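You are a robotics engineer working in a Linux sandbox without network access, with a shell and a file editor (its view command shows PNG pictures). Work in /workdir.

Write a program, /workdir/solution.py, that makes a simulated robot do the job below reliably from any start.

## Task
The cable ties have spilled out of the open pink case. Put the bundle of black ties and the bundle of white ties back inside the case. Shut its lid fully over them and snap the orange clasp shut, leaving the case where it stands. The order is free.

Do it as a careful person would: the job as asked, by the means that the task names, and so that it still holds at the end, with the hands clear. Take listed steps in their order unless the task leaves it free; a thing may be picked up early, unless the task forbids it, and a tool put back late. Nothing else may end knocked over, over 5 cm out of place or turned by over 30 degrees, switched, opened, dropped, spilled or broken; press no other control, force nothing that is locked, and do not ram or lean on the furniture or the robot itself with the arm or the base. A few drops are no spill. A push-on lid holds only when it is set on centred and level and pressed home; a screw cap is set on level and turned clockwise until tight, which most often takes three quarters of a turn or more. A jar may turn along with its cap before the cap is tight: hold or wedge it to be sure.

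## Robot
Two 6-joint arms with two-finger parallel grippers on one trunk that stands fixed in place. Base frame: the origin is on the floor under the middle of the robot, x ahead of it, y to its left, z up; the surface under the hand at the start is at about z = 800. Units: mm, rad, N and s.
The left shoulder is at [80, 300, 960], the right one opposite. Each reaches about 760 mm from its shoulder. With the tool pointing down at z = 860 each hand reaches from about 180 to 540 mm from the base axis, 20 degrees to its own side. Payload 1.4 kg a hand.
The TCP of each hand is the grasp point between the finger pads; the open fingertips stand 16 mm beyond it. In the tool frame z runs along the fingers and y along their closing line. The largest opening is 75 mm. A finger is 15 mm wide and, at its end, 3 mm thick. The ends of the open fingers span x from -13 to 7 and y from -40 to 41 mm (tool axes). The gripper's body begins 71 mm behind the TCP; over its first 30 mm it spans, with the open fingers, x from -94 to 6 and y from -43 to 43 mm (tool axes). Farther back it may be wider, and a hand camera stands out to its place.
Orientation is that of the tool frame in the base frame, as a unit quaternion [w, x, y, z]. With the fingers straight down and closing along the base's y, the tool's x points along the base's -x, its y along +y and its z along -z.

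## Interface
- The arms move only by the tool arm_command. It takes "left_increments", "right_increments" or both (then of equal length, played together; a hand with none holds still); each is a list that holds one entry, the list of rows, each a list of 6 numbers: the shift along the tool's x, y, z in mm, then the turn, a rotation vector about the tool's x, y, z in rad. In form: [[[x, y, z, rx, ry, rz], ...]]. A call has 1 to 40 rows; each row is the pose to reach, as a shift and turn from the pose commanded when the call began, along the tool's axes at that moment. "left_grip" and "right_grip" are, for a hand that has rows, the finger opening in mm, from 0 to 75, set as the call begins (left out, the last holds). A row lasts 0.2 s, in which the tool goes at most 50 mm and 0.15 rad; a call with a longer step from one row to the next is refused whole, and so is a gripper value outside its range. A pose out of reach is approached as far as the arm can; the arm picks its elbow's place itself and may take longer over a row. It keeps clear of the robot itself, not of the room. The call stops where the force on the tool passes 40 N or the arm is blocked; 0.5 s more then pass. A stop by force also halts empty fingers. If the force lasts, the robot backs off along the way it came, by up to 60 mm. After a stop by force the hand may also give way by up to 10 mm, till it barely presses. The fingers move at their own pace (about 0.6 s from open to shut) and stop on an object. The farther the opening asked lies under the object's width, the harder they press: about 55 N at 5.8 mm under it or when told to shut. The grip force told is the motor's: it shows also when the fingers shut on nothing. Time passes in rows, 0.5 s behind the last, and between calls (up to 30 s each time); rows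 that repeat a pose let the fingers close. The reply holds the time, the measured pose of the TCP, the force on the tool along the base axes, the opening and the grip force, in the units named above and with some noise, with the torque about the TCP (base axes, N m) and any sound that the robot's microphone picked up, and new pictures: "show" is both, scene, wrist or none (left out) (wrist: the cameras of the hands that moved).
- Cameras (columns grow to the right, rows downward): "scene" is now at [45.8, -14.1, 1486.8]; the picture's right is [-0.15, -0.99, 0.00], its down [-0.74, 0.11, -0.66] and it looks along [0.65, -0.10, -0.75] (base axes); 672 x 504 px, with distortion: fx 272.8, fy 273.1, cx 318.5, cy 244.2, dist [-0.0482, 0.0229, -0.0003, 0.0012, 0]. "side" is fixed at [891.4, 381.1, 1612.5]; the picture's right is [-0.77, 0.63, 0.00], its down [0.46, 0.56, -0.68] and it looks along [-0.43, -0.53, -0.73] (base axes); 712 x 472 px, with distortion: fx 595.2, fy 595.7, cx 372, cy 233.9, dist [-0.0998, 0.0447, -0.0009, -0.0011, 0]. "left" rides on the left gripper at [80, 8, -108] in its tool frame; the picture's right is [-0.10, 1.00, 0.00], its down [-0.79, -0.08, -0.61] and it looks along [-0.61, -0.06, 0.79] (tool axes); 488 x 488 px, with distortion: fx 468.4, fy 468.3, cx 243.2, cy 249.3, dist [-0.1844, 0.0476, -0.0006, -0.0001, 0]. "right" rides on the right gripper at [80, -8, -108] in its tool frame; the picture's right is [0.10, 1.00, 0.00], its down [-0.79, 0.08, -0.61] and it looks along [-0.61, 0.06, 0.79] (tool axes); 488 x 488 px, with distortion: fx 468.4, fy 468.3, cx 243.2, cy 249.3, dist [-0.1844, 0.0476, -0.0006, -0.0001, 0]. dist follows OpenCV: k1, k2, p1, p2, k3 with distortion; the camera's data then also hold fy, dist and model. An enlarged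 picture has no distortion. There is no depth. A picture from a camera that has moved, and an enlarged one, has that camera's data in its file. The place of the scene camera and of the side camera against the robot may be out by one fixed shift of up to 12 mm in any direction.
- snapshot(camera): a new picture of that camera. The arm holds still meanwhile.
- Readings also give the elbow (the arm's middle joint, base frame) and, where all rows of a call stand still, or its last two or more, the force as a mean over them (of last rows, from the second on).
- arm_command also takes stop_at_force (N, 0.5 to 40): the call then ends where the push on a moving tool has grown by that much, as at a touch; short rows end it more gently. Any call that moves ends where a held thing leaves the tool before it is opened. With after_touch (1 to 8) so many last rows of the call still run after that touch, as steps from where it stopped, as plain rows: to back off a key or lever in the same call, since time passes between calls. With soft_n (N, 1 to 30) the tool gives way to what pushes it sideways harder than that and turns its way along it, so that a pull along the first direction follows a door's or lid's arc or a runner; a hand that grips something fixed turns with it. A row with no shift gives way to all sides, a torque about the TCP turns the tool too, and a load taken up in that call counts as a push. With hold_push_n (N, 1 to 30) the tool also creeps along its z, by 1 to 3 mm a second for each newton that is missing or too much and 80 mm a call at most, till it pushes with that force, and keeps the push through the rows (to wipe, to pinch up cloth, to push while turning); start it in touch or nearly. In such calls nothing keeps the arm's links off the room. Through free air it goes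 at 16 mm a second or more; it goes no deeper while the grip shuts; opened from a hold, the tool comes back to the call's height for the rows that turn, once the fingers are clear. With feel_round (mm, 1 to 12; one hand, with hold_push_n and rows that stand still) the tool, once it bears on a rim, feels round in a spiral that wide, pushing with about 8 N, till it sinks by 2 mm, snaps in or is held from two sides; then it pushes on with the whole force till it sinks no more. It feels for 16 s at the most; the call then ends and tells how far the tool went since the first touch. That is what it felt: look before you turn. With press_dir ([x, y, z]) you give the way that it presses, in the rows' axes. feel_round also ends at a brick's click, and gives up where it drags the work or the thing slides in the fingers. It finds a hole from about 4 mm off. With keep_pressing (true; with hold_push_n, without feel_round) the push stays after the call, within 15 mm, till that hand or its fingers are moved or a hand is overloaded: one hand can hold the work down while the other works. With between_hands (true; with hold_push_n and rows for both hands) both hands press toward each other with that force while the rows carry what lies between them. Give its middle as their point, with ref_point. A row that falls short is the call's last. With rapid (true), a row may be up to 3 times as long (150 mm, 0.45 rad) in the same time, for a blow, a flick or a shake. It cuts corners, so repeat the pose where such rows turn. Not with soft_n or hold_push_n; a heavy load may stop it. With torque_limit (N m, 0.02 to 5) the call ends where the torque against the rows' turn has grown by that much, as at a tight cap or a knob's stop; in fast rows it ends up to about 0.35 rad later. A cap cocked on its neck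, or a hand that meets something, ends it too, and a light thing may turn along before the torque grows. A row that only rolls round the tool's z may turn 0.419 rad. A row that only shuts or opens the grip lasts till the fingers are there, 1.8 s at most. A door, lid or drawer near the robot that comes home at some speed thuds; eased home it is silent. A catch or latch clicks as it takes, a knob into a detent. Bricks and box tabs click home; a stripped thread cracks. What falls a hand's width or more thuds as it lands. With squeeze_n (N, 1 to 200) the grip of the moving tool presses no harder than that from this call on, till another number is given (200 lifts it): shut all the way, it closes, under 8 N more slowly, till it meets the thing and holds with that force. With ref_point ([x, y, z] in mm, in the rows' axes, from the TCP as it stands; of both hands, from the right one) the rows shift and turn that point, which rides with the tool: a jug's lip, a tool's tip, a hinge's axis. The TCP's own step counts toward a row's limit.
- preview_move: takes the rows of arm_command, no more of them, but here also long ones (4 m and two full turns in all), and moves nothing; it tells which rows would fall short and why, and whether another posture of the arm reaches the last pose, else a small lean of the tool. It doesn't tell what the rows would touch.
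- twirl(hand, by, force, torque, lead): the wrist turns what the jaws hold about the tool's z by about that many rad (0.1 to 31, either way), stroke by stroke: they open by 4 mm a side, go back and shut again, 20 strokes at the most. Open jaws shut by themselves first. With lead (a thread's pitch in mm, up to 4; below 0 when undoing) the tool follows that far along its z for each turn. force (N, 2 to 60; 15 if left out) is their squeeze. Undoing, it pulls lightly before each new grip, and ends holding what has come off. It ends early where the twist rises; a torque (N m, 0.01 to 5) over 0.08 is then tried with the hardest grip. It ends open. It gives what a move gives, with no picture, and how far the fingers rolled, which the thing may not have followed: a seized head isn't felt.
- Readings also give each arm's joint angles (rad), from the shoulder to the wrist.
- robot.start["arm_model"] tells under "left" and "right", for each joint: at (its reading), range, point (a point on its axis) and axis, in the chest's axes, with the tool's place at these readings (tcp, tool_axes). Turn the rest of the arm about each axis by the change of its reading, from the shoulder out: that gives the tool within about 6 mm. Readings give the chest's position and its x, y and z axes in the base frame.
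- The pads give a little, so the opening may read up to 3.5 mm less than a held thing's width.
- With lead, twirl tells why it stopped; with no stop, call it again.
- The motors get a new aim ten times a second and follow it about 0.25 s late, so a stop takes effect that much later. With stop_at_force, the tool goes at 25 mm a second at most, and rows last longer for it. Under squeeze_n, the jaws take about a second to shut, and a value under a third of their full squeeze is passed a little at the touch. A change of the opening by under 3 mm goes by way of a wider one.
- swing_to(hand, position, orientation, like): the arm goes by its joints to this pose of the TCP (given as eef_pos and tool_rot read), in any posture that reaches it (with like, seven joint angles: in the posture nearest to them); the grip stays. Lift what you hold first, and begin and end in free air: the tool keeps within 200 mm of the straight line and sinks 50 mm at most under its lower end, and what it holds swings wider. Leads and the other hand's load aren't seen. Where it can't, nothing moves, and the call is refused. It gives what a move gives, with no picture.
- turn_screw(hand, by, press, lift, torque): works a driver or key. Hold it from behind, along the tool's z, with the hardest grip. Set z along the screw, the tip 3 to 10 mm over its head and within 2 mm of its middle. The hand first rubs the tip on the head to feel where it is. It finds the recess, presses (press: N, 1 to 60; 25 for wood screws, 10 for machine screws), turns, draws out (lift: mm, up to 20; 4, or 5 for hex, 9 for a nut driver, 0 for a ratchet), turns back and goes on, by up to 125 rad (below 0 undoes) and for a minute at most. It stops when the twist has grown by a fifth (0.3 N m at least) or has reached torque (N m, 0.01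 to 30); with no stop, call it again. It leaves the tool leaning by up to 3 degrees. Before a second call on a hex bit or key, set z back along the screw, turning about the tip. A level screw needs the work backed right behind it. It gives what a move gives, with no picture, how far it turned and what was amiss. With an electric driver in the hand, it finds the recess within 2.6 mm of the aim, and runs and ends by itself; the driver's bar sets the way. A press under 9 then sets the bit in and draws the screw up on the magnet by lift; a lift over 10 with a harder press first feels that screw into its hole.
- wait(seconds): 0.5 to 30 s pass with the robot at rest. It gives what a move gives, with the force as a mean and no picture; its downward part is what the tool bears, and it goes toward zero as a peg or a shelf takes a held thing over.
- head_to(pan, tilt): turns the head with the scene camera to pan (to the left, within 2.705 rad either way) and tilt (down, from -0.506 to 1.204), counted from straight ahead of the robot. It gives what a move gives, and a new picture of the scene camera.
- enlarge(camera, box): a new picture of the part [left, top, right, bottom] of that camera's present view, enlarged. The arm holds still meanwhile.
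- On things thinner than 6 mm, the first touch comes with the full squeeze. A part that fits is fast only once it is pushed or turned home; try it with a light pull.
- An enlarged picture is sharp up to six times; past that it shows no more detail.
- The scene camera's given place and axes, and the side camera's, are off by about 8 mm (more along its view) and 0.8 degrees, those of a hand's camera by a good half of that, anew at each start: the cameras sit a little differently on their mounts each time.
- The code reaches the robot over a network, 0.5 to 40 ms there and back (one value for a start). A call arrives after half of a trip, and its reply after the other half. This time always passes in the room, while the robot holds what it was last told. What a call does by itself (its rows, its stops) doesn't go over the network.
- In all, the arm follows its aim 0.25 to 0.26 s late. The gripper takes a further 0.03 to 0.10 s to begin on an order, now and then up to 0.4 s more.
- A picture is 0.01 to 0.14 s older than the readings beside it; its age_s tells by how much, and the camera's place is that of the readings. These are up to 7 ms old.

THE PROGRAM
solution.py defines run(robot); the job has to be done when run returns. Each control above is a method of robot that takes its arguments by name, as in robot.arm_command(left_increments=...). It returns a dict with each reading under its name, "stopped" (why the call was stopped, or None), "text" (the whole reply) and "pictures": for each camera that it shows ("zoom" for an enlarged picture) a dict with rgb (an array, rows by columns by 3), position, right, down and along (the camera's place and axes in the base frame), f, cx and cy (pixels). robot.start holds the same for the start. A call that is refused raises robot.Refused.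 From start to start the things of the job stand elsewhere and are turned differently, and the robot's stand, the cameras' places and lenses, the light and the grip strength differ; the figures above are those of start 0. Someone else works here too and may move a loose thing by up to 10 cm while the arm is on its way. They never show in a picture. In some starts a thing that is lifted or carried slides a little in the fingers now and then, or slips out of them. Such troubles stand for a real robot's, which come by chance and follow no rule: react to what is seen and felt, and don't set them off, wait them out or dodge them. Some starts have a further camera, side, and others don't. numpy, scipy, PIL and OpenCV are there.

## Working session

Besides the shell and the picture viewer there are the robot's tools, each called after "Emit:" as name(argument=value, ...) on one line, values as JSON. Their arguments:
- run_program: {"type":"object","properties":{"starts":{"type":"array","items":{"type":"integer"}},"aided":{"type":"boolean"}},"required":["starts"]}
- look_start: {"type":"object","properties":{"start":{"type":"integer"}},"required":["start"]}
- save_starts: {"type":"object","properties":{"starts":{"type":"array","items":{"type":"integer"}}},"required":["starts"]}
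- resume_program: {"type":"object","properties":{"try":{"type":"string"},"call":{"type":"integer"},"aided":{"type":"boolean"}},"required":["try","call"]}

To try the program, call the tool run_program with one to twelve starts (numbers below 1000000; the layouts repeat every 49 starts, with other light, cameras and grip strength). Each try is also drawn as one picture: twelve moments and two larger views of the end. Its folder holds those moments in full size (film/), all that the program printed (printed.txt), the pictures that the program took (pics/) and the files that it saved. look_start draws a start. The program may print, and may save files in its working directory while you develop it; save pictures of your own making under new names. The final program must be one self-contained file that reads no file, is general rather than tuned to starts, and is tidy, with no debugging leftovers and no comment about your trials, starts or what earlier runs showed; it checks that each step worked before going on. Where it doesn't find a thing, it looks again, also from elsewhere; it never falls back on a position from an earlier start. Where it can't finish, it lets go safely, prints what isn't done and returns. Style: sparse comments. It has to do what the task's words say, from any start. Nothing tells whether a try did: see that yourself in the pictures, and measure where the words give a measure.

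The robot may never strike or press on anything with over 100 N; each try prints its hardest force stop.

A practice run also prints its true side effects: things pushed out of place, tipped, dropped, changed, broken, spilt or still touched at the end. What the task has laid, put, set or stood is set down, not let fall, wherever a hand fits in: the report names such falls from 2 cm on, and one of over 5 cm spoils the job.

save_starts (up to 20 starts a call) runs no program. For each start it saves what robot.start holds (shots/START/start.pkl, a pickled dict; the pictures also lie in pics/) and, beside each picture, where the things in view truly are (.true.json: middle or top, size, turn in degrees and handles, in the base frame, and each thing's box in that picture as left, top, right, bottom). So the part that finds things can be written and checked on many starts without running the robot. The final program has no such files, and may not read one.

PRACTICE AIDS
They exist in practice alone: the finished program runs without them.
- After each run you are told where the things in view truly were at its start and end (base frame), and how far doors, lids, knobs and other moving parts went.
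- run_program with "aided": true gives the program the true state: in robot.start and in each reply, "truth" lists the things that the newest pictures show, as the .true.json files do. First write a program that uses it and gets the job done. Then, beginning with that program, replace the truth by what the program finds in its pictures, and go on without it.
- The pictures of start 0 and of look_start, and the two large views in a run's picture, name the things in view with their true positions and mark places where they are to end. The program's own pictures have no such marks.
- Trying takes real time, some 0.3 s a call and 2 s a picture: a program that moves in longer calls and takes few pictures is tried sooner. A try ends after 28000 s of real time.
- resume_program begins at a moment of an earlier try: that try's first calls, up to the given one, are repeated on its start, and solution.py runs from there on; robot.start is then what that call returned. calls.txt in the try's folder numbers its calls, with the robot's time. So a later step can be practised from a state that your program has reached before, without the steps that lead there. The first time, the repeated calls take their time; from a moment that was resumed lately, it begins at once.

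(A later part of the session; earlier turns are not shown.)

```bash
cd /workdir && cat plan.py
```

```text
import numpy as np
from world import *

TIP = np.array([2.3, 0.0, 16.0])
LENS, GAZE = np.array([80.0, 0.0, -108.0]), unit([-0.61, 0, 0.79])
FINGER_EDGES = np.array([[(x, 2.7 * s, 16), (root, 6.5 * s, -5)] for x, root in ((-3, -21.9), (7.7, 7.7)) for s in (-1, 1)])
BUNDLE_POINTS = block((-66, -33, 0, 33, 66), (-9, 9), (0,))
OPEN, PICK_GAP, DROP_GAP = 75, 46, 36
CLASP_END = (108.1, 0, 47.3)
MIDWAY = np.array([430.0, 0.0, TABLE + 6])
LEVERS = np.array([450, 450, 350, 200, 150, 100])


def apply(R, v):
    return (R @ np.asarray(v, float)[..., None])[..., 0]


def flipped(R):
    return np.swapaxes(R, -1, -2)


def along(p, way, distances):
    return p[..., None, :] + np.array(distances)[:, None] * way[..., None, :]


def backward(R):
    return unit(UP - R[..., 2])


def aimed(arm, p, tilt, swing, roll):
    """Tool axes tilted away from the arm's shoulder, swung to the side and rolled."""
    d = p - arm.model.base
    return turn(2, np.arctan2(d[..., 1], d[..., 0])) @ turn(1, -tilt) @ turn(0, swing) @ DOWN_TOOL @ turn(2, roll)


def apart(R, other):
    return np.arccos(np.clip(((R * other).sum((-1, -2)) - 1) / 2, -1, 1))


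def plan_look(world, arm, points, hint=None, distance=240, margin=0):
    """A pose from which the hand's camera has the points in open view, turned much like hint."""
    middle = points.mean(0)
    hint = aimed(arm, middle, 0.3, 0, 0) if hint is None else hint
    gap = OPEN if arm.held is None else arm.gap
    hand = hand_balls(arm.side, gap)[:-3] - [*LENS, 0]

    def pose(x):
        R = aimed(arm, middle, *x.T[:3])
        return middle - apply(R, LENS + x[:, 3:4] * unit(GAZE + np.c_[x[:, 4:], 0 * x[:, 0]])), R

    def cost(x):
        p, R = pose(x)
        sight = points - (p + R @ LENS)[:, None]
        line = points[:, None] - np.linspace(0.06, 0.9, 16)[:, None] * sight[:, :, None]
        body, lid, _ = case_distances(world.case, line)
        blocked = np.minimum(body + 4, lid).min(-1) < 3
        if world.other is not None:
            blocked |= world.from_other(line).min(-1) < 0
        rays = unit(sight @ R)
        blocked |= (np.linalg.norm(np.cross(rays[:, :, None], hand[:, :3]), axis=-1) < hand[:, 3] + 5).any(-1) | (rays @ GAZE < 0.9)
        return (strain(world.shortfall(arm, p[:, None], R[:, None], gap) + 12 + margin) + 40 * blocked.mean(-1)
                + 4 * apart(R, hint) + np.abs(x[:, 3:] - [distance, 0, 0]) @ [0.04, 14, 14] + 30 * np.maximum((R @ GAZE)[:, 2] + 0.8, 0))

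    x, c = search([(-0.4, 1.1), (-0.7, 0.7), (-1.9, 1.9), (185, 420), (-0.3, 0.25), (-0.25, 0.25)], cost, 700, 25)
    return [v[0] for v in pose(x[None])], c


def plan_way(world, arm, goal, gap):
    """Joint vectors that lead round everything to goal. Only near its ends may the way be as tight as they are."""
    ends = np.array([arm.aim, goal])
    tight = world.crowding(arm, ends, gap)

    def excess(q):
        away = np.linalg.norm((q[..., None, :] - ends) * LEVERS, axis=-1)
        return np.maximum(world.crowding(arm, q, gap) - np.maximum((tight + 2 - 0.2 * away).max(-1), -30), 0)

    def corners(x):
        x = x.reshape(-1, 2, 5)
        vias = ends + x[..., 4:] * (ends[::-1] - ends) + np.pad(x[..., :4], ((0, 0), (0, 0), (0, 2)))
        low = np.maximum(arm.model.low + 0.1, [-9, -9, 0.3, -9, -9, -9])
        return np.insert(np.clip(vias, low, arm.model.high - 0.1), [0, 2], ends, axis=1)

    def cost(x):
        way = corners(x)
        legs = np.diff(way, axis=1)
        lengths = np.linalg.norm(legs * LEVERS, axis=-1)
        q = way[:, :3, None] + np.linspace(0.125, 1, 8)[:, None] * legs[:, :, None]
        return ((1 + (excess(q) ** 2).mean(-1) / 15) * lengths).sum(1)

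    if not excess(np.linspace(arm.aim, goal, 40)).any():
        return [goal]
    spans = [(-0.4, 0.4), (-0.8, 0.2), (-0.6, 0.9), (-0.7, 0.7), (0, 0.5)]
    return corners(search(2 * spans, cost, 150, seed=2 * [0, -0.2, 0, 0, 0], batch=80)[0])[0, 1:]


GRASPS = [(-56, 56), (-1, 1), (-0.25, 0.25), (-0.45, 0.45), (-6, 6), (0, 1)]
LAYS = [(-14, 14), (-32, 32), (0, 20), (-0.3, 0.3), (-0.15, 0.15), (-0.95, 0.95), (0, 1)]


def grasp(bundle, x):
    """Tool pose on a bundle, and the bundle's middle and axes in the tool once it is gripped."""
    offset, tilt, lean, skew, aside, flip = x.T[:6]
    A = bundle.R @ turn(2, skew)
    R = A @ turn(0, lean) @ turn(1, tilt) @ turn(2, np.pi * (flip > 0.5)) @ DOWN_TOOL
    spot, normal = bundle.p + apply(bundle.R, np.stack([offset, aside, 0 * aside], -1)), bundle.R[..., 2]
    p = spot + (np.abs(apply(flipped(R), normal)) @ [5.4, PICK_GAP / 2, 0] - 5)[..., None] * normal - R @ TIP
    return p, R, apply(flipped(R), spot - offset[..., None] * A[..., 0] - p), flipped(R) @ A


def grasp_cost(world, arm, colour, x, bundle=None):
    p, R, middle, axes = grasp(bundle or world.bundles[colour], x)
    held = middle[:, None, None] + BUNDLE_POINTS[::2, :1] * axes[:, None, None, :, 0]
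    lack = world.shortfall(arm, along(p, backward(R), [0, 13, 32, 60]), R[:, None], PICK_GAP, held=held, skip=colour)
    at_end = np.maximum(np.abs(x[:, :4]) @ [1, 0, 0, 15] - 48, 0)
    return strain(lack + 3) + np.abs(x[:, :5]) @ [0.06, 3, 18, 8, 0.6] + 0.6 * at_end, middle, axes


def lay(case, middle, axes, x):
    """Tool pose that holds a bundle just over the floor of the case."""
    ahead, across, height, yaw, pitch, roll, flip = x.T
    R = turn(2, case.yaw + yaw + np.pi * (flip > 0.5)) @ turn(1, pitch) @ turn(0, roll) @ flipped(axes)
    rise = 12.5 + height + 12 * np.abs(np.sin(roll)) + 66 * np.abs(pitch)
    return case.world(np.stack([ahead, across, rise], -1)) - apply(R, middle), R


def lay_cost(world, arm, colour, middle, axes, x):
    p, R = lay(world.case, middle, axes, x)
    held = np.broadcast_to((middle[..., None, :] + BUNDLE_POINTS @ flipped(axes))[..., None, :, :], (len(x), 1, 10, 3))
    lack = world.shortfall(arm, along(p, UP, [0, 22, 55]), R[:, None], DROP_GAP, held=held, skip=colour)
    return strain(lack) + np.abs(x[:, :6]) @ [0.15, 0, 0.4, 4, 25, 4] + 0.12 * np.abs(np.abs(x[:, 1]) - 21)


def plan_carry(world, arm, colour, seed=None):
    def cost(x):
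        c, middle, axes = grasp_cost(world, arm, colour, x)
        return c + lay_cost(world, arm, colour, middle, axes, x[:, 6:])

    return search(GRASPS + LAYS, cost, 2000 if seed is None else 300, 11, seed)


def remoteness(world, middles):
    hemmed = np.maximum(70 - world.clearance(along(middles, UP, [30, 80, 130])).min(1), 0)
    return 0.2 * hemmed + 0.1 * np.linalg.norm(middles - MIDWAY, axis=1)


def moved_to(x):
    return Bundle(MIDWAY + x[..., 6:8] @ np.eye(2, 3), x[..., 8])


def plan_move(world, arm, colour, seed=None):
    """A grasp, and a free place on the table to set the bundle down for a better one."""
    others = [b.points() for c, b in world.bundles.items() if c != colour]

    def cost(x):
        new = moved_to(x)
        points = new.p[:, None] + BUNDLE_POINTS @ flipped(new.R)
        near = np.min([world.clearance(points), *[np.linalg.norm(points - p, axis=-1) for b in others for p in b]], (0, 2))
        return (grasp_cost(world, arm, colour, x)[0] + 0.3 * grasp_cost(world, arm, colour, x, new)[0]
                + np.maximum(35 - near, 0) + 0.5 * remoteness(world, new.p))

    return search(GRASPS + [(-100, 120), (-180, 180), (-3.2, 3.2)], cost, 2000 if seed is None else 300, 15, seed)


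def drag(arm, bundle, x):
    """Poses that hook the closed fingers over a bundle and draw it along. Also gives, for steps on the way, the
    bundle's middle, its yaw, and its angle to the pull."""
    offset, heading, length, tilt, swing, roll = x.T
    spot = bundle.p + offset[..., None] * bundle.R[:, 0]
    home = (MIDWAY - bundle.p)[:2]
    heading = heading + np.arctan2(home[1], home[0])
    way = turn(2, heading)[..., 0]
    steps = length[..., None] * np.array([0, 0.33, 0.67, 1])
    # The dragged point leads and the rest swings in behind it like a trailer.
    angle = wrap(bundle.yaw + np.pi * (offset < 0) - heading)[..., None]
    angles = 2 * np.arctan(np.tan(angle / 2) * np.exp(-steps * (np.abs(offset) / (offset ** 2 + 50 ** 2))[..., None]))
    yaws = heading[..., None] + angles
    spots = spot[..., None, :] + steps[..., None] * way[..., None, :]
    middles = spots - np.abs(offset)[..., None, None] * turn(2, yaws)[..., 0]
    R = aimed(arm, bundle.p, tilt, swing, roll)
    low = 5.4 * np.abs(R[..., 2, 0]) + 2.7 * np.abs(R[..., 2, 1])
    lead = 8 + 10 * np.clip(-dot(R[..., 2], way) / -R[..., 2, 2], 0, 1.4)
    tips = spots - lead[..., None, None] * way[..., None, :] + (low - 4)[..., None, None] * UP
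    start = tips[..., :1, :] - 6 * way[..., None, :]
    tips = np.concatenate([start + 50 * backward(R)[..., None, :], start, tips[..., 1:, :]], -2)
    return tips - (R @ TIP)[..., None, :], R, middles, yaws, angles


def plan_drag(world, arm, colour, seed=None):
    def cost(x):
        p, R, middles, yaws, angles = drag(arm, world.bundles[colour], x)
        lack = world.shortfall(arm, p, R[:, None], 0, skip=colour)
        rub = world.clearance(middles[:, 1:, None] + BUNDLE_POINTS @ turn(2, -yaws[:, 1:])).min((1, 2))
        slip = np.maximum(0.75 - np.abs(np.sin(angles)), 0) @ [120, 15, 15, 15]
        return (strain(lack) + 0.8 * np.maximum(10 - rub, 0) + slip + remoteness(world, middles[:, -1])
                + np.abs(x[:, [0, 3, 4]]) @ [0.03, 4, 3])

    return search([(-55, 55), (-2.3, 2.3), (40, 190), (0, 1.05), (-0.6, 0.6), (-1.9, 1.9)], cost, 2000, 20, seed)


def bearing(frame, R, depth):
    """Sets the fingers against a face that looks along frame's x, depth below its top edge. Gives the TCP's offset
    from that edge, the way off the contact, and how far the fingers lean over the edge and so bear on it instead."""
    A = flipped(frame) @ R
    tips, roots = np.moveaxis(FINGER_EDGES @ flipped(A)[..., None, :, :], -2, 0)
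    down = np.concatenate([tips - roots, A[..., None, :, 2]], -2)
    over = np.maximum(np.arctan2(down[..., 0], -down[..., 2]), 0)
    aside = 0.5 * down[..., 1] / np.maximum(np.hypot(down[..., 0], down[..., 2]), np.abs(down[..., 1]))
    offsets = np.asarray(depth)[..., None, None] * np.stack([np.sin(over), aside, -np.cos(over)], -1)[..., :4, :] - tips
    off = turn(1, -over[..., 4])[..., 0]
    first = np.exp(dot(offsets, off[..., None, :]))
    first /= first.sum(-1, keepdims=True)
    return apply(frame, (first[..., None] * offsets).sum(-2)), apply(frame, off), dot(first, over[..., :4])


def lid_sweep(arm, case, x):
    """Poses that come down behind the lid and carry it shut with the closed fingers, and the lid's angles."""
    ahead, depth, tilt, tilt_end, swing, roll = x.T[..., None]
    share = np.r_[1, 1, np.linspace(1, 0, 10)]
    angles = case.lid * share
    R = aimed(arm, case.p, tilt_end + (tilt - tilt_end) * share, swing, roll)
    axes = case.R @ turn(0, -angles)
    offset, off, _ = bearing(axes[..., [2, 0, 1]] * [1, -1, -1], R, depth)
    p = case.world(Case.HINGE) + axes @ [0, -114.5, 8.6] + ahead[..., None] * case.R[:, 0] + offset
    p[..., :2, :] += 28 * off[..., :2, :]
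    p[..., 0, :] += 45 * backward(R[..., 0, :, :])
    return p, R, angles


def plan_lid(world, arm):
    def cost(x):
        p, R, angles = lid_sweep(arm, world.case, x)
        lack = np.maximum(world.shortfall(arm, p[:, :2], R[:, :2], 0),
                          world.shortfall(arm, p[:, 2::3], R[:, 2::3], 0, touch='lid', lid=angles[2::3, None]))
        return strain(lack) + np.abs(x - [0, 24, 0.1, 0.1, 0, 0]) @ [0, 0.2, 5, 4, 4, 1] + 0.15 * np.abs(np.abs(x[:, 0]) - 45)

    return search([(-80, 80), (10, 35), (-0.4, 1.2), (-0.4, 1.1), (-0.8, 0.8), (-1.9, 1.9)], cost, 2000, 12)


def hook(arm, case, x):
    """Poses that get the closed fingers behind the clasp, round its end or one side, and carry it shut.
    Also gives its angles on the way and the fingers' lean."""
    depth, tilt, swing, roll, side = x.T[..., None]
    side = np.round(side)
    angles = case.clasp * np.r_[1, 1, np.linspace(1, 0, 7), 0]
    frames = case.R @ turn(1, angles) @ turn(0, side * np.pi / 2)
    R = aimed(arm, case.world(Case.PIVOT), tilt, swing, roll)
    offset, off, over = bearing(frames, R, depth)
    edge = CLASP_END - np.stack([0 * side, 12.7 * side, 8 * side ** 2], -1)
    # Fingers that lean far over the clasp meet its lip before its outer edge.
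    p = case.on_clasp(edge, angles) + offset + 9.3 * np.maximum(-dot(off, frames[..., 0]), 0)[..., None] * off
    p += np.outer([7, 7, *np.linspace(-3, -7, 7), 0], case.R[:, 0])
    p += (side * [-9, -9, *[4] * 7, 0])[..., None] * case.R[:, 1]
    p[..., 0, :] += 40 * backward(R[..., 0, :, :])
    p[..., -1, :] += 8 * off[..., -1, :]
    return p, R, angles, over[..., 0]


def plan_hook(world, arm, slipped=()):
    def cost(x):
        p, R, angles, over = hook(arm, world.case, x)
        lack = np.maximum(world.shortfall(arm, p[:, :1], R, 0),
                          world.shortfall(arm, p[:, [1, 3, 5, 8]], R, 0, touch='clasp', clasp=angles[[1, 3, 5, 8], None]) - 3)
        low = TABLE + 1.5 - (p[:, 1, 2] + (R[:, 0, 2] @ FINGER_EDGES.reshape(-1, 3).T).min(-1))
        askew = np.abs(R[:, 0, :, 2] @ world.case.R[:, 1]) * np.maximum(over - 1.2, 0)
        return (strain(lack) + 3 * np.maximum(low, 0) + 8 * np.maximum(over - 0.6, 0) + 160 * np.maximum(over - 1.97, 0)
                + 25 * askew + 1.2 * np.abs(x[:, 0] - 12) + np.abs(x[:, 1:4] - [0.2, 0, 0]) @ [1, 2, 0.3]
                + 3 * (np.abs(x[:, 4]) > 0.5) + 8 * (np.round(x[:, 4:]) == np.round(slipped)).sum(1))

    return search([(3, 12), (-0.9, 1.1), (-1.1, 1.1), (-1.9, 1.9), (-1.2, 1.2)], cost, 3000, 10)


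def hold(arm, case, x):
    """Poses over and on the shut lid, for the closed fingers to hold the case down."""
    ahead, across, tilt, swing, roll = x.T
    R = aimed(arm, case.p, tilt, swing, roll)
    rise = TIP[2] * R[..., 2, 2] + TIP[0] * R[..., 2, 0] - (R[..., 2, :] @ FINGER_EDGES[:, 0].T).min(-1)
    return along(case.world(np.stack([ahead, across, 44.6 + rise], -1)) - R @ TIP, UP, [45, 0]), R


def plan_hold(world, arm):
    def cost(x):
        p, R = hold(arm, world.case, x)
        return strain(world.shortfall(arm, p, R[:, None], 0, touch='lid')) + np.abs(x - [-30, 0, 0, 0, 0]) @ [0.02, 0.08, 3, 3, 0.3]

    return search([(-78, 50), (-38, 38), (-0.5, 1.2), (-0.9, 0.9), (-1.9, 1.9)], cost, 1200)


def shove(arm, case, shift, x):
    """Poses that push the shut case by one end, in line with its middle; the shift they give, and the fingers' lean."""
    across, depth, tilt, swing, roll = x.T
    frame = case.R @ turn(2, np.pi * (shift @ case.R[:, 0] > 0))
    R = aimed(arm, case.p, tilt, swing, roll)
    offset, _, over = bearing(frame, R, depth)
    lever = 96.5 * frame[:, 0] + across[..., None] * frame[:, 1]
    gained = unit(lever) * dot(unit(lever), shift)[..., None]
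    p, off = case.p + lever + 44.6 * UP + offset, 10 * frame[:, 0]
    return np.stack([p + off + 40 * backward(R), p + off, p, p + gained, p + gained + off], -2), R, gained, over


def plan_shove(world, arm, shift):
    beyond = World(world.room, world.case.changed([*3 * shift[:2], 0, 0, 0]))

    def cost(x):
        p, R, gained, over = shove(arm, world.case, shift, x)
        lack = np.maximum(world.shortfall(arm, p[:, :3], R[:, None], 0, touch='lid body'),
                          beyond.shortfall(arm, p[:, 3:], R[:, None], 0, touch='lid body'))
        return (strain(lack) + 0.4 * np.linalg.norm(shift - gained, axis=1) + 3 * over + 40 * np.maximum(over - 0.9, 0)
                + np.abs(x[:, 1:] - [20, 0.1, 0, 0]) @ [0.6, 1, 2, 0.3])

    return search([(-42, 42), (8, 20), (-0.5, 1.1), (-0.9, 0.9), (-1.9, 1.9)], cost, 1200)


def plan_clasp(world, arms):
    """The cost of shutting the clasp, the arm that hooks it, and the one that holds the case down, with its plan."""
    options = []
    for worker, holder in (arms, arms[::-1]):
        x, cost = plan_hook(world, worker)
        p, R, _, over = hook(worker, world.case, x)
        options.append((cost + 25 + 60 * max(over - 0.8, 0), worker, None, None))
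        if cost < min(o[0] for o in options):
            y, more = plan_hold(world.beside(worker, p[[0, 1, -2]], R), holder)
            options.append((cost + more, worker, holder, y))
            if more > 12:
                y, more = plan_hold(world, holder)
                cost = plan_hook(world.beside(holder, *hold(holder, world.case, y)), worker)[1]
                options.append((cost + more, worker, holder, y))
    return min(options, key=lambda o: o[0])


def plan_shift(world, arms, distances):
    """The least pull on the case, beside its clasp, that brings the clasp well within reach."""
    home, best = world.case, (np.inf, np.zeros(3))
    for distance in distances:
        toll = 0.3 * distance + 10 * (distance > 0)
        for across in (-36, 36)[:1 + (distance > 0)]:
            shift = distance * home.R @ unit([-96.5, across, 0])
            moved = World(world.room, home.changed([*shift[:2], 0, 0, 0]))
            rim = [world.room.distance(c.world(block((-95, 0, 95), (-55, 55), (8,)))).min() for c in (moved.case, home)]
            if toll + 18 < best[0] and rim[0] > min(rim[1], 12) - 1:
                pull = min(plan_shove(world, arm, shift)[1] for arm in arms) if distance else 0
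                best = min(best, (toll + 0.5 * pull + plan_clasp(moved, arms)[0], shift), key=lambda o: o[0])
    return best[1]
```

```bash
cd /workdir && cat arm.py world.py kin.py
```

```text
import numpy as np
from vision import *


def between(a, b, shift, turn):
    """Poses on the straight way from pose a to pose b, without a."""
    d, w = b[0] - a[0], rotvec(a[1].T @ b[1])
    n = int(np.ceil(max(1, np.linalg.norm(d) / shift, np.linalg.norm(w) / turn)))
    t = np.arange(1, n + 1)[:, None] / n
    return a[0] + t * d, a[1] @ rot(t * w)


class Arm:
    """One arm. Its model takes joint readings to poses over the table; its camera keeps that model calibrated."""
    PLAY = np.radians([0.18, 0.62, 0.45, 0.33, 0.22, 0.26])
    GIVE = np.array([1, 1, 1, 2.5, 5, 5])
    # Joint offsets, two link lengths, the shoulder's place, the camera's turn and shift on its mount.
    SPREAD = np.r_[np.radians([1.5, 1.5, 1.5, 3.5, 1.5, 3]), 4, 4, 15, 15, 3, [0.005] * 3, [4] * 3]
    DRIFT = np.r_[np.radians([0, 0.05, 0.05, 0.15, 0.1, 0.1]), 0, 0, 0.3, 0.3, 0.8, [0] * 6]

    def __init__(self, robot, side):
        self.robot, self.side = robot, side
        self.model = self.nominal = Kinematics(robot.start, side)
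        self.errors, self.cov, self.looks = np.zeros(17), np.diag(self.SPREAD ** 2), 0
        self.take(robot.start)
        self.restart()
        self.held = self.source = None

    def take(self, reply):
        self.reply = reply
        self.q = np.array(reply[self.side + '_joint angles'])[JOINTS]
        self.read = self.nominal.forward(self.q)[:2]
        self.gap = reply[self.side + '_finger_gap']

    def restart(self):
        self.aim, self.sent, self.lead, self.trim = self.q, self.q, np.zeros(6), np.zeros(6)

    def pose(self, q=None):
        return self.model.forward(self.q if q is None else q)[:2]

    def steps(self, a, b, shift, turn):
        """Joint vectors from a to b, without a, between which the tool moves no more than shift and turn."""
        p, R, _ = self.nominal.forward(np.linspace(a, b, 9))
        shifts = np.linalg.norm(np.diff(p, axis=0), axis=1) / shift
        turns = np.linalg.norm(rotvec(R[:-1].swapaxes(1, 2) @ R[1:]), axis=1) / turn
        return np.linspace(a, b, 1 + int(np.ceil(8 * max(*shifts, *turns, 0.01))))[1:]

    def send(self, qs, grip=None, **options):
        """Plays joint vectors as rows. False where the arm was stopped on the way."""
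        qs = np.concatenate([self.steps(a, b, 47, 0.14) for a, b in zip([self.sent, *qs], qs)])
        for part in np.split(qs, range(40, len(qs), 40)):
            (p0, R0, _), (p, R, _) = self.nominal.forward(self.sent), self.nominal.forward(part)
            call = dict(options, **{self.side + '_increments': [np.c_[(p - p0) @ R0, rotvec(R0.T @ R)].tolist()]})
            if grip is not None:
                call[self.side + '_grip'] = grip
            self.take(self.robot.arm_command(**call))
            self.sent = part[-1]
            if self.reply['stopped'] or any('out of reach' in key for key in self.reply):
                self.restart()
                return False
        return True

    def follow(self, path, pace=34, **options):
        """Goes through joint vectors, each joint sent a little ahead to make up for its friction."""
        rows = []
        for q in path:
            for step in self.steps(self.aim, q, pace, min(pace / 200, 0.11)):
                self.lead = np.clip(self.lead + np.clip(2.3 * (step - self.aim), -self.PLAY, self.PLAY), -self.PLAY, self.PLAY)
                self.aim = step
                rows.append(step + self.lead + self.trim)
        return self.send(rows, **options)

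    def line(self, p, R=None, **options):
        here = self.pose(self.aim)
        q, room = self.model.inverse(*between(here, (p, here[1] if R is None else R), 36, 0.11))
        return room.min() > -0.1 and self.follow(q, **options)

    def miss(self):
        return self.pose(self.aim)[0] - self.pose()[0]

    def jacobian(self):
        return (self.pose(self.q + 1e-3 * np.eye(6))[0] - self.pose()[0]) / 1e-3

    def press(self, depth):
        """Aims that much lower in the way that the joints give, so that the push goes straight down."""
        J = self.jacobian()
        give = self.GIVE * J[:, 2]
        return self.follow([self.aim - depth * give / (give @ J[:, 2])], pace=3)

    def correct(self, gain):
        """Trims the next commands by the smallest joint changes that would cancel the TCP's present miss."""
        J = self.jacobian()
        change = gain * J @ np.linalg.solve(J.T @ J + 900 * np.eye(3), np.clip(self.miss(), -7, 7))
        self.trim = np.clip(self.trim + change, -0.02, 0.02)
        self.lead = np.clip(self.lead + 1.5 * change, -self.PLAY, self.PLAY)

    def settle(self, tries=3):
        """Takes out the arm's miss. False where it is so large that something must be in the way."""
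        for _ in range(tries):
            if 1.8 < np.linalg.norm(self.miss()) < 18:
                self.correct(0.6)
                self.follow([self.aim])
        return np.linalg.norm(self.miss()) < 10

    def lift(self, height=50):
        """Raises the hand; at the edge of its reach it also draws it in."""
        p, R = self.pose()
        inward = unit((self.model.base - p) * [1, 1, 0])
        for draw in (0, 0.2, 0.5, 1):
            goal = p + height * (UP + draw * inward)
            if self.model.inverse(goal, R)[1] > -0.1:
                return self.line(goal, R, pace=25)
        return False

    def rest(self):
        """The hand goes on swinging in the joints' play after the motors have stopped."""
        self.take(self.robot.wait(seconds=1))

    def holds(self):
        if self.held is not None and self.reply['stopped']:
            self.rest()
        if self.gap < 4:
            self.held = None
        return self.held is not None

    def grip(self, gap):
        self.follow([self.aim] * 2, grip=gap)

    def placed(self, view, errors):
        """The hand camera's view, moved to where the model says the camera is."""
        p, R, _ = self.nominal.adjusted(errors).forward(self.q)
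        place = p + R @ (self.read[1].T @ (view.p - self.read[0]) + errors[14:])
        return view.moved(R @ rot(errors[11:14]) @ self.read[1].T, place - view.p)

    def update(self, residual, slack=()):
        """Kalman step on the model's errors and on further offsets with spread slack. Gives a surprise score,
        those offsets, and a function that adopts the result."""
        root = np.linalg.cholesky(self.cov + np.diag(self.DRIFT ** 2))
        u, cov = solve(lambda u: residual(self.errors + root @ u[:17], u[17:] * slack), np.ones(17 + len(slack)))
        errors = self.errors + root @ u[:17]

        def adopt():
            self.errors, self.cov, self.model = errors, root @ cov[:17, :17] @ root.T, self.nominal.adjusted(errors)

        return dot(u, u) + (residual(errors, u[17:] * slack) ** 2).sum(), u[17:] * slack, adopt

    def learn_mount(self, view):
        seen = fingertips(view, *self.read, self.gap) if self.gap > 60 else None
        if seen is not None:
            tips = (FINGER_RIM[2] + [0, self.gap / 2, 0]) * [[1, -1, 1], [1, 1, 1]]

            def residual(errors, _):
                (p, R, _), camera = self.nominal.adjusted(errors).forward(self.q), self.placed(view, errors)
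                c = (p + tips @ R.T - camera.p) @ camera.R
                return ((c[:, :2] / c[:, 2:] - seen) * view.K[0, 0]).ravel() / 1.5

            surprise, _, adopt = self.update(residual)
            if surprise < 20:
                adopt()

    def learn_case(self, view, fit, slack):
        """Matches the model to a fit of the case in this hand's picture; gives the case where it then stands."""
        white = np.linalg.inv(np.linalg.cholesky(fit.cov[:6, :6] * 6))

        def residual(errors, x):
            camera, case = self.placed(view, errors), fit.case.changed(np.r_[x, 0, 0])
            return white @ np.r_[rotvec(fit.case.R @ case.R.T @ camera.R @ fit.view.R.T),
                                 fit.case.world(case.local(camera.p)) - fit.view.p]

        for spread in (slack, 60):
            surprise, x, adopt = self.update(residual, np.array([1, 1, 0.005]) * spread)
            if surprise < 40:
                adopt()
                self.looks += 1
                return fit.case.changed(np.r_[x, 0, 0])
        return None
import copy
import cv2
import numpy as np
from scipy import ndimage
from scipy.spatial.distance import cdist
from vision import *

# Balls (x, y, z, radius) in tool axes; a finger's y counts outward from its pad.
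FINGER_BALLS = np.array([(x, r, z, r) for z, r, xs in (
    (14.5, 1.5, (-2, 6)), (7, 2.5, (-8, -1, 5)), (-3, 3.5, (-16, -6, 4)), (-15, 4.5, (-25, -11, 3)),
    (-30, 6, (-38, -18, 2)), (-48, 8, (-58, -30, 0)), (-63, 9, (-85, -58, -30, -2))) for x in xs])
BODY_BALLS = np.array([(x, y, -86, 17) for x in (-80, -44, -8) for y in (-28, 0, 28)]
                      + [(-44, 0, z, 34) for z in (-115, -140, -166)] + [(20, 0, -112, 9), (50, 0, -112, 9)])
FINGERS = 2 * len(FINGER_BALLS)
COARSE = np.r_[0:FINGERS:5, FINGERS:FINGERS + len(BODY_BALLS) + 6]
# The robot itself keeps its arms this much farther apart at the links and the elbow.
BULK = np.r_[np.zeros(len(COARSE) - 5), 8, 8, 8, 8, 40]


def hand_balls(side, gap):
    fingers = [(FINGER_BALLS + [0, gap / 2, 0, 0]) * [1, s, 1, 1] for s in (-1, 1)]
    return np.concatenate([*fingers, BODY_BALLS, [(85, 8 if side == 'left' else -8, -113, 16)]])


def arm_balls(arm, q, gap, held=None):
    """Middles and radii of balls that cover the hand, the arm's links and what is held, with a margin."""
    p, R, joints = arm.model.forward(q)
    hand = hand_balls(arm.side, gap)
    links = np.array([(0, 0.5, 0.5), (0, 1, 0), (0.25, 0.75, 0), (0.5, 0.5, 0), (1, 0, 0)]) @ joints
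    middles = [p[..., None, :] + hand[:, :3] @ R.swapaxes(-1, -2), links]
    radii = [hand[:, 3] + 0.04 * (16 - hand[:, 2]), [48] * 5]
    if held is not None:
        middles.append(p[..., None, :] + held @ R.swapaxes(-1, -2))
        radii.append([4] * held.shape[-2])
    return np.concatenate(middles, -2), np.concatenate(radii)


def swept(arm, qs, gap):
    balls, radii = arm_balls(arm, np.atleast_2d(qs), gap)
    upper = arm.model.base + np.array([[0.4], [0.7]]) * (balls[:, -1:] - arm.model.base)
    return np.hstack([balls[:, COARSE], upper]).reshape(-1, 3), np.tile([*radii[COARSE] + BULK, 65, 70], len(balls))


def box_distance(v, low, high):
    d = np.maximum(np.subtract(low, v), v - high)
    return np.sqrt((np.maximum(d, 0) ** 2).sum(-1)) + np.minimum(d.max(-1), 0)


def disc(radius):
    return cv2.getStructuringElement(cv2.MORPH_ELLIPSE, (2 * radius + 1,) * 2)


class Room:
    """Distances to whatever else stands on the table, bounded by its outline in a picture from above."""
    CELL, CORNER, SHAPE = 7.0, np.array([140.0, -700.0, TABLE]), (120, 200, 56)

    def __init__(self, view):
        ground = self.CORNER + self.CELL * np.moveaxis(np.indices((*self.SHAPE[:2], 1)), 0, -1)[:, :, 0]
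        levels = self.CELL * np.arange(self.SHAPE[2])

        def below(mask, z=0):
            return (sample(mask, view.pixels(ground + z * UP)) > 0.5).astype(np.uint8)

        def opened(mask, radius):
            return cv2.morphologyEx(mask, cv2.MORPH_OPEN, disc(radius))

        blue = opened(below(view.blue), 2)
        table = np.maximum.accumulate(cv2.fillConvexPoly(blue, cv2.convexHull(cv2.findNonZero(blue)), 1), axis=0)
        taken = below(~view.blue & ~view.hidden) & cv2.dilate(cv2.erode(table, disc(1)), np.ones((1, 61), np.uint8))
        pale = cv2.morphologyEx(below(~view.blue & ~view.warm & (view.light > 1.2)), cv2.MORPH_CLOSE, disc(2))
        solid = opened(taken & ~cv2.dilate(opened(pale, 4), disc(3)), 1)
        # The foot of a large thing lies in shadow and mirrors the table's blue.
        dim = ~view.blue | (view.light < 0.55)
        foot = cv2.dilate(solid & cv2.dilate(opened(solid, 8), disc(12)), disc(4))
        solid |= foot & below(dim & ~view.hidden, levels[2])
        for ring in cv2.findContours(solid, cv2.RETR_EXTERNAL, cv2.CHAIN_APPROX_SIMPLE)[0]:
            solid |= cv2.fillConvexPoly(np.zeros_like(solid), cv2.convexHull(ring), 1) & below(view.hidden)
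        depth = self.CELL * cv2.distanceTransform(solid, cv2.DIST_L2, 5)
        cap = np.minimum(5 * cv2.dilate(depth, disc(6)), 165 + np.maximum(depth - 60, 0))
        self.height = 12.0 * taken
        columns = view.pixels(ground[solid > 0][:, None] + levels[:, None] * UP)
        hull = (sample(cv2.morphologyEx(dim.astype(np.uint8), cv2.MORPH_CLOSE, disc(3)), columns) > 0.5) | (levels < 14)
        self.height[solid > 0] = np.minimum(cap[solid > 0], self.CELL * np.logical_and.accumulate(hull, 1).sum(1))
        self.build(depth)

    def build(self, depth):
        levels = self.CELL * np.arange(self.SHAPE[2])
        empty = levels >= self.height[..., None]
        self.field = self.CELL * (ndimage.distance_transform_edt(empty) - 0.5)
        self.field[~empty] = -np.minimum(depth[..., None], self.height[..., None] - levels)[~empty]

    def distance(self, v):
        return ndimage.map_coordinates(self.field, np.moveaxis((v - self.CORNER) / self.CELL, -1, 0), order=1, mode='nearest')


def case_distances(case, v, lid=None, clasp=None):
    """Distances from the case's body, its lid and its clasp; the angles may be arrays."""
    v = case.local(v)
    body = np.maximum(box_distance(v, (-95, -55, 0), (95, 55, 36)), -box_distance(v, (-92, -52, -99), (92, 52, 999)))

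    def undo(centre, i, angle):
        d, c, s = v - centre, np.cos(angle), np.sin(angle)
        turned = d.copy()
        turned[..., i], turned[..., 2] = c * d[..., i] - s * d[..., 2], s * d[..., i] + c * d[..., 2]
        return turned + centre

    on_lid = undo(Case.HINGE, 1, case.lid if lid is None else lid)
    on_clasp = undo(Case.PIVOT, 0, case.clasp if clasp is None else clasp)
    return (body, np.min([box_distance(on_lid, b.min(0), b.max(0)) for b in Case.LID], 0),
            np.min([box_distance(on_clasp, b.min(0), b.max(0)) for b in Case.CLASP[2:]], 0))


class World:
    """bundles: the loose ones; packed: those in the case, in its frame; other: the arm that stands in the way."""

    def __init__(self, room, case):
        self.room, self.case, self.bundles, self.packed, self.other = room, case, {}, {}, None

    def knows(self, colour):
        return colour in self.bundles or colour in self.packed

    def note(self, colour, bundle):
        self.bundles.pop(colour, None)
        self.packed.pop(colour, None)
        if self.case.covers(bundle.p) and bundle.p[2] < TABLE + 12:
            self.packed[colour] = Bundle(self.case.local(bundle.p), bundle.yaw - self.case.yaw)
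        else:
            self.bundles[colour] = bundle

    def beside(self, arm, p, R):
        """This world with that arm standing in it at all those poses."""
        world = copy.copy(self)
        world.other = swept(arm, arm.model.inverse(p, R)[0], 0)
        return world

    def clearance(self, v):
        return np.min([self.room.distance(v), *case_distances(self.case, v)], 0)

    def from_other(self, v):
        middles, sizes = self.other
        return (cdist(v.reshape(-1, 3), middles) - sizes).min(1).reshape(v.shape[:-1])

    def crowding(self, arm, q, gap, held=None, touch='', skip=None, **angles):
        """By how many mm the arm comes too near anything. held: points that ride with the tool; touch: the parts of
        the case that the fingers may meet; skip: the bundle that does not count."""
        held = arm.held if held is None else held
        balls, radii = arm_balls(arm, q, gap, held)
        finger = np.arange(len(radii)) < FINGERS
        carried = np.arange(len(radii)) >= len(radii) - (0 if held is None else held.shape[-2])
        near = np.minimum(self.room.distance(balls), balls[..., 2] - TABLE + 12 * (finger | carried))
        body, lid, clasp = case_distances(self.case, balls, **angles)
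        # A touch on the open lid's top tips the case over.
        for name, d in (('body', body), ('lid', lid - 7 * ~(finger | carried)), ('clasp', clasp)):
            near = np.minimum(near, d + 12 * finger * (name in touch))
        packed = {colour: Bundle(self.case.world(b.p), b.yaw + self.case.yaw) for colour, b in self.packed.items()}
        for colour, b in {**self.bundles, **packed}.items():
            if colour != skip:
                near = np.minimum(near, box_distance((balls - b.p) @ b.R, (-70, -13, -6), (70, 13, 6)) + 4 - 6 * carried)
        if self.other is not None:
            near[..., COARSE] = np.minimum(near[..., COARSE], self.from_other(balls[..., COARSE, :]) - BULK - 26)
        return (radii - near).max(-1)

    def shortfall(self, arm, p, R, gap, **options):
        """For each path of poses, the worst lack of clearance or reach in mm; below zero there is room to spare."""
        q, room = arm.model.inverse(p, R)
        lack = -200 * room.min(-1)
        near = lack < 60
        options = {k: v[near] if isinstance(v, np.ndarray) and len(v) == len(near) else v for k, v in options.items()}
        lack[~near] += 60
        lack[near] = np.maximum(lack[near], 0) + np.maximum(self.crowding(arm, q[near], gap, **options).max(-1), np.minimum(lack[near], 0))
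        return lack


def strain(lack):
    return 0.4 * np.maximum(lack + 8, 0) + 3 * np.maximum(lack, 0)
import copy
import numpy as np
from scipy.spatial.transform import Rotation as Rot

TABLE = 800.0
UP = np.array([0.0, 0.0, 1.0])
DOWN_TOOL = np.diag([-1.0, 1.0, -1.0])
JOINTS = [0, 1, 3, 4, 5, 6]


def rot(v):
    return Rot.from_rotvec(np.reshape(v, (-1, 3))).as_matrix().reshape(*np.shape(v), 3)


def turn(axis, angle):
    return rot(np.multiply.outer(angle, np.eye(3)[axis]))


def rotvec(R):
    return Rot.from_matrix(R).as_rotvec()


def unit(v):
    v = np.asarray(v, float)
    return v / np.maximum(np.linalg.norm(v, axis=-1, keepdims=True), 1e-9)


def wrap(a):
    return (a + np.pi) % (2 * np.pi) - np.pi


def dot(a, b):
    return (a * b).sum(-1)


class Kinematics:
    """Closed-form kinematics of one arm, with its lengths taken from the robot's own model."""

    def __init__(self, start, side):
        m = start['arm_model'][side]
        pts = np.array(m['point'], float)[JOINTS] + start['chest position']
        axes = unit(np.array(m['axis'], float)[JOINTS])
        at = np.array(m['at'])[JOINTS]
        self.low, self.high = np.array(m['range'])[JOINTS].T
        self.sign = np.sign(axes[0, 2])
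        self.base = np.r_[pts[0, :2], pts[1, 2]]
        self.shoulder = np.linalg.norm(pts[1, :2] - pts[0, :2])
        self.upper, self.fore = np.linalg.norm(np.diff(pts[1:4], axis=0), axis=1)
        wrist = pts[5] + axes[5] * dot(pts[4] - pts[5], axes[5])
        self.link = np.linalg.norm(wrist - pts[3])
        self.wrist = np.array(m['tool_axes']) @ (wrist - m['tcp'] - start['chest position'])
        self.bend = at[2] - np.arccos(dot(unit(pts[2] - pts[1]), unit(pts[3] - pts[2])))
        self.offset = np.zeros(6)

    def adjusted(self, x):
        other = copy.copy(self)
        other.offset, other.upper, other.fore, other.base = x[:6], self.upper + x[6], self.fore + x[7], self.base + x[8:11]
        return other

    def forward(self, q):
        """TCP, tool axes, and the elbow, forearm end and wrist points."""
        q = q + self.offset
        az = self.sign * q[..., 0]
        out = np.stack([np.cos(az), np.sin(az), 0 * az], -1)
        n = np.cross(UP, out)

        def way(pitch):
            return out * np.sin(pitch)[..., None] + UP * np.cos(pitch)[..., None]

        elbow = self.base + self.shoulder * out + self.upper * way(q[..., 1])
        end = elbow + self.fore * way(q[..., 1] + q[..., 2] - self.bend)
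        link = way(q[..., 1] + q[..., 2] + q[..., 3])
        wrist = end + self.link * link
        swing = (self.sign * (q[..., 4] - np.pi / 2))[..., None]
        roll = (self.sign * q[..., 5])[..., None]
        z = link * np.cos(swing) - n * np.sin(swing)
        x0 = np.cross(n, link)
        x = x0 * np.cos(roll) + np.cross(z, x0) * np.sin(roll)
        R = np.stack([x, np.cross(z, x), z], -1)
        return wrist - R @ self.wrist, R, np.stack([elbow, end, wrist], -2)

    def inverse(self, p, R):
        """Joint angles, and the room (rad) left to the nearest limit; below 0 is out of reach."""
        w = p + R @ self.wrist - self.base
        az = np.arctan2(w[..., 1], w[..., 0])
        out = np.stack([np.cos(az), np.sin(az), 0 * az], -1)
        n = np.cross(UP, out)
        x, z = np.broadcast_to(R[..., 0], w.shape), np.broadcast_to(R[..., 2], w.shape)
        side = np.clip(dot(z, n), -1, 1)
        link = unit(z - n * side[..., None])
        x0 = np.cross(n, link)
        roll = np.arctan2(dot(x, np.cross(z, x0)), dot(x, x0))
        end = w - self.link * link
        r, h = dot(end, out) - self.shoulder, end[..., 2]
        c = (r * r + h * h - self.upper ** 2 - self.fore ** 2) / (2 * self.upper * self.fore)
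        elbow = np.arccos(np.clip(c, -1, 1))
        q2 = np.arctan2(r, h) - np.arctan2(self.fore * np.sin(elbow), self.upper + self.fore * np.cos(elbow))
        q3 = elbow + self.bend
        q4 = wrap(np.arctan2(dot(link, out), link[..., 2]) - q2 - q3)
        q = np.stack([self.sign * az, q2, q3, q4, np.pi / 2 - self.sign * np.arcsin(side), self.sign * roll], -1)
        q = q - self.offset
        room = np.minimum(q - self.low, self.high - q).min(-1) - 0.05
        return q, np.minimum(room, np.where(c < 1, elbow - max(self.offset[2], 0), 1 - c) - 0.33)
```

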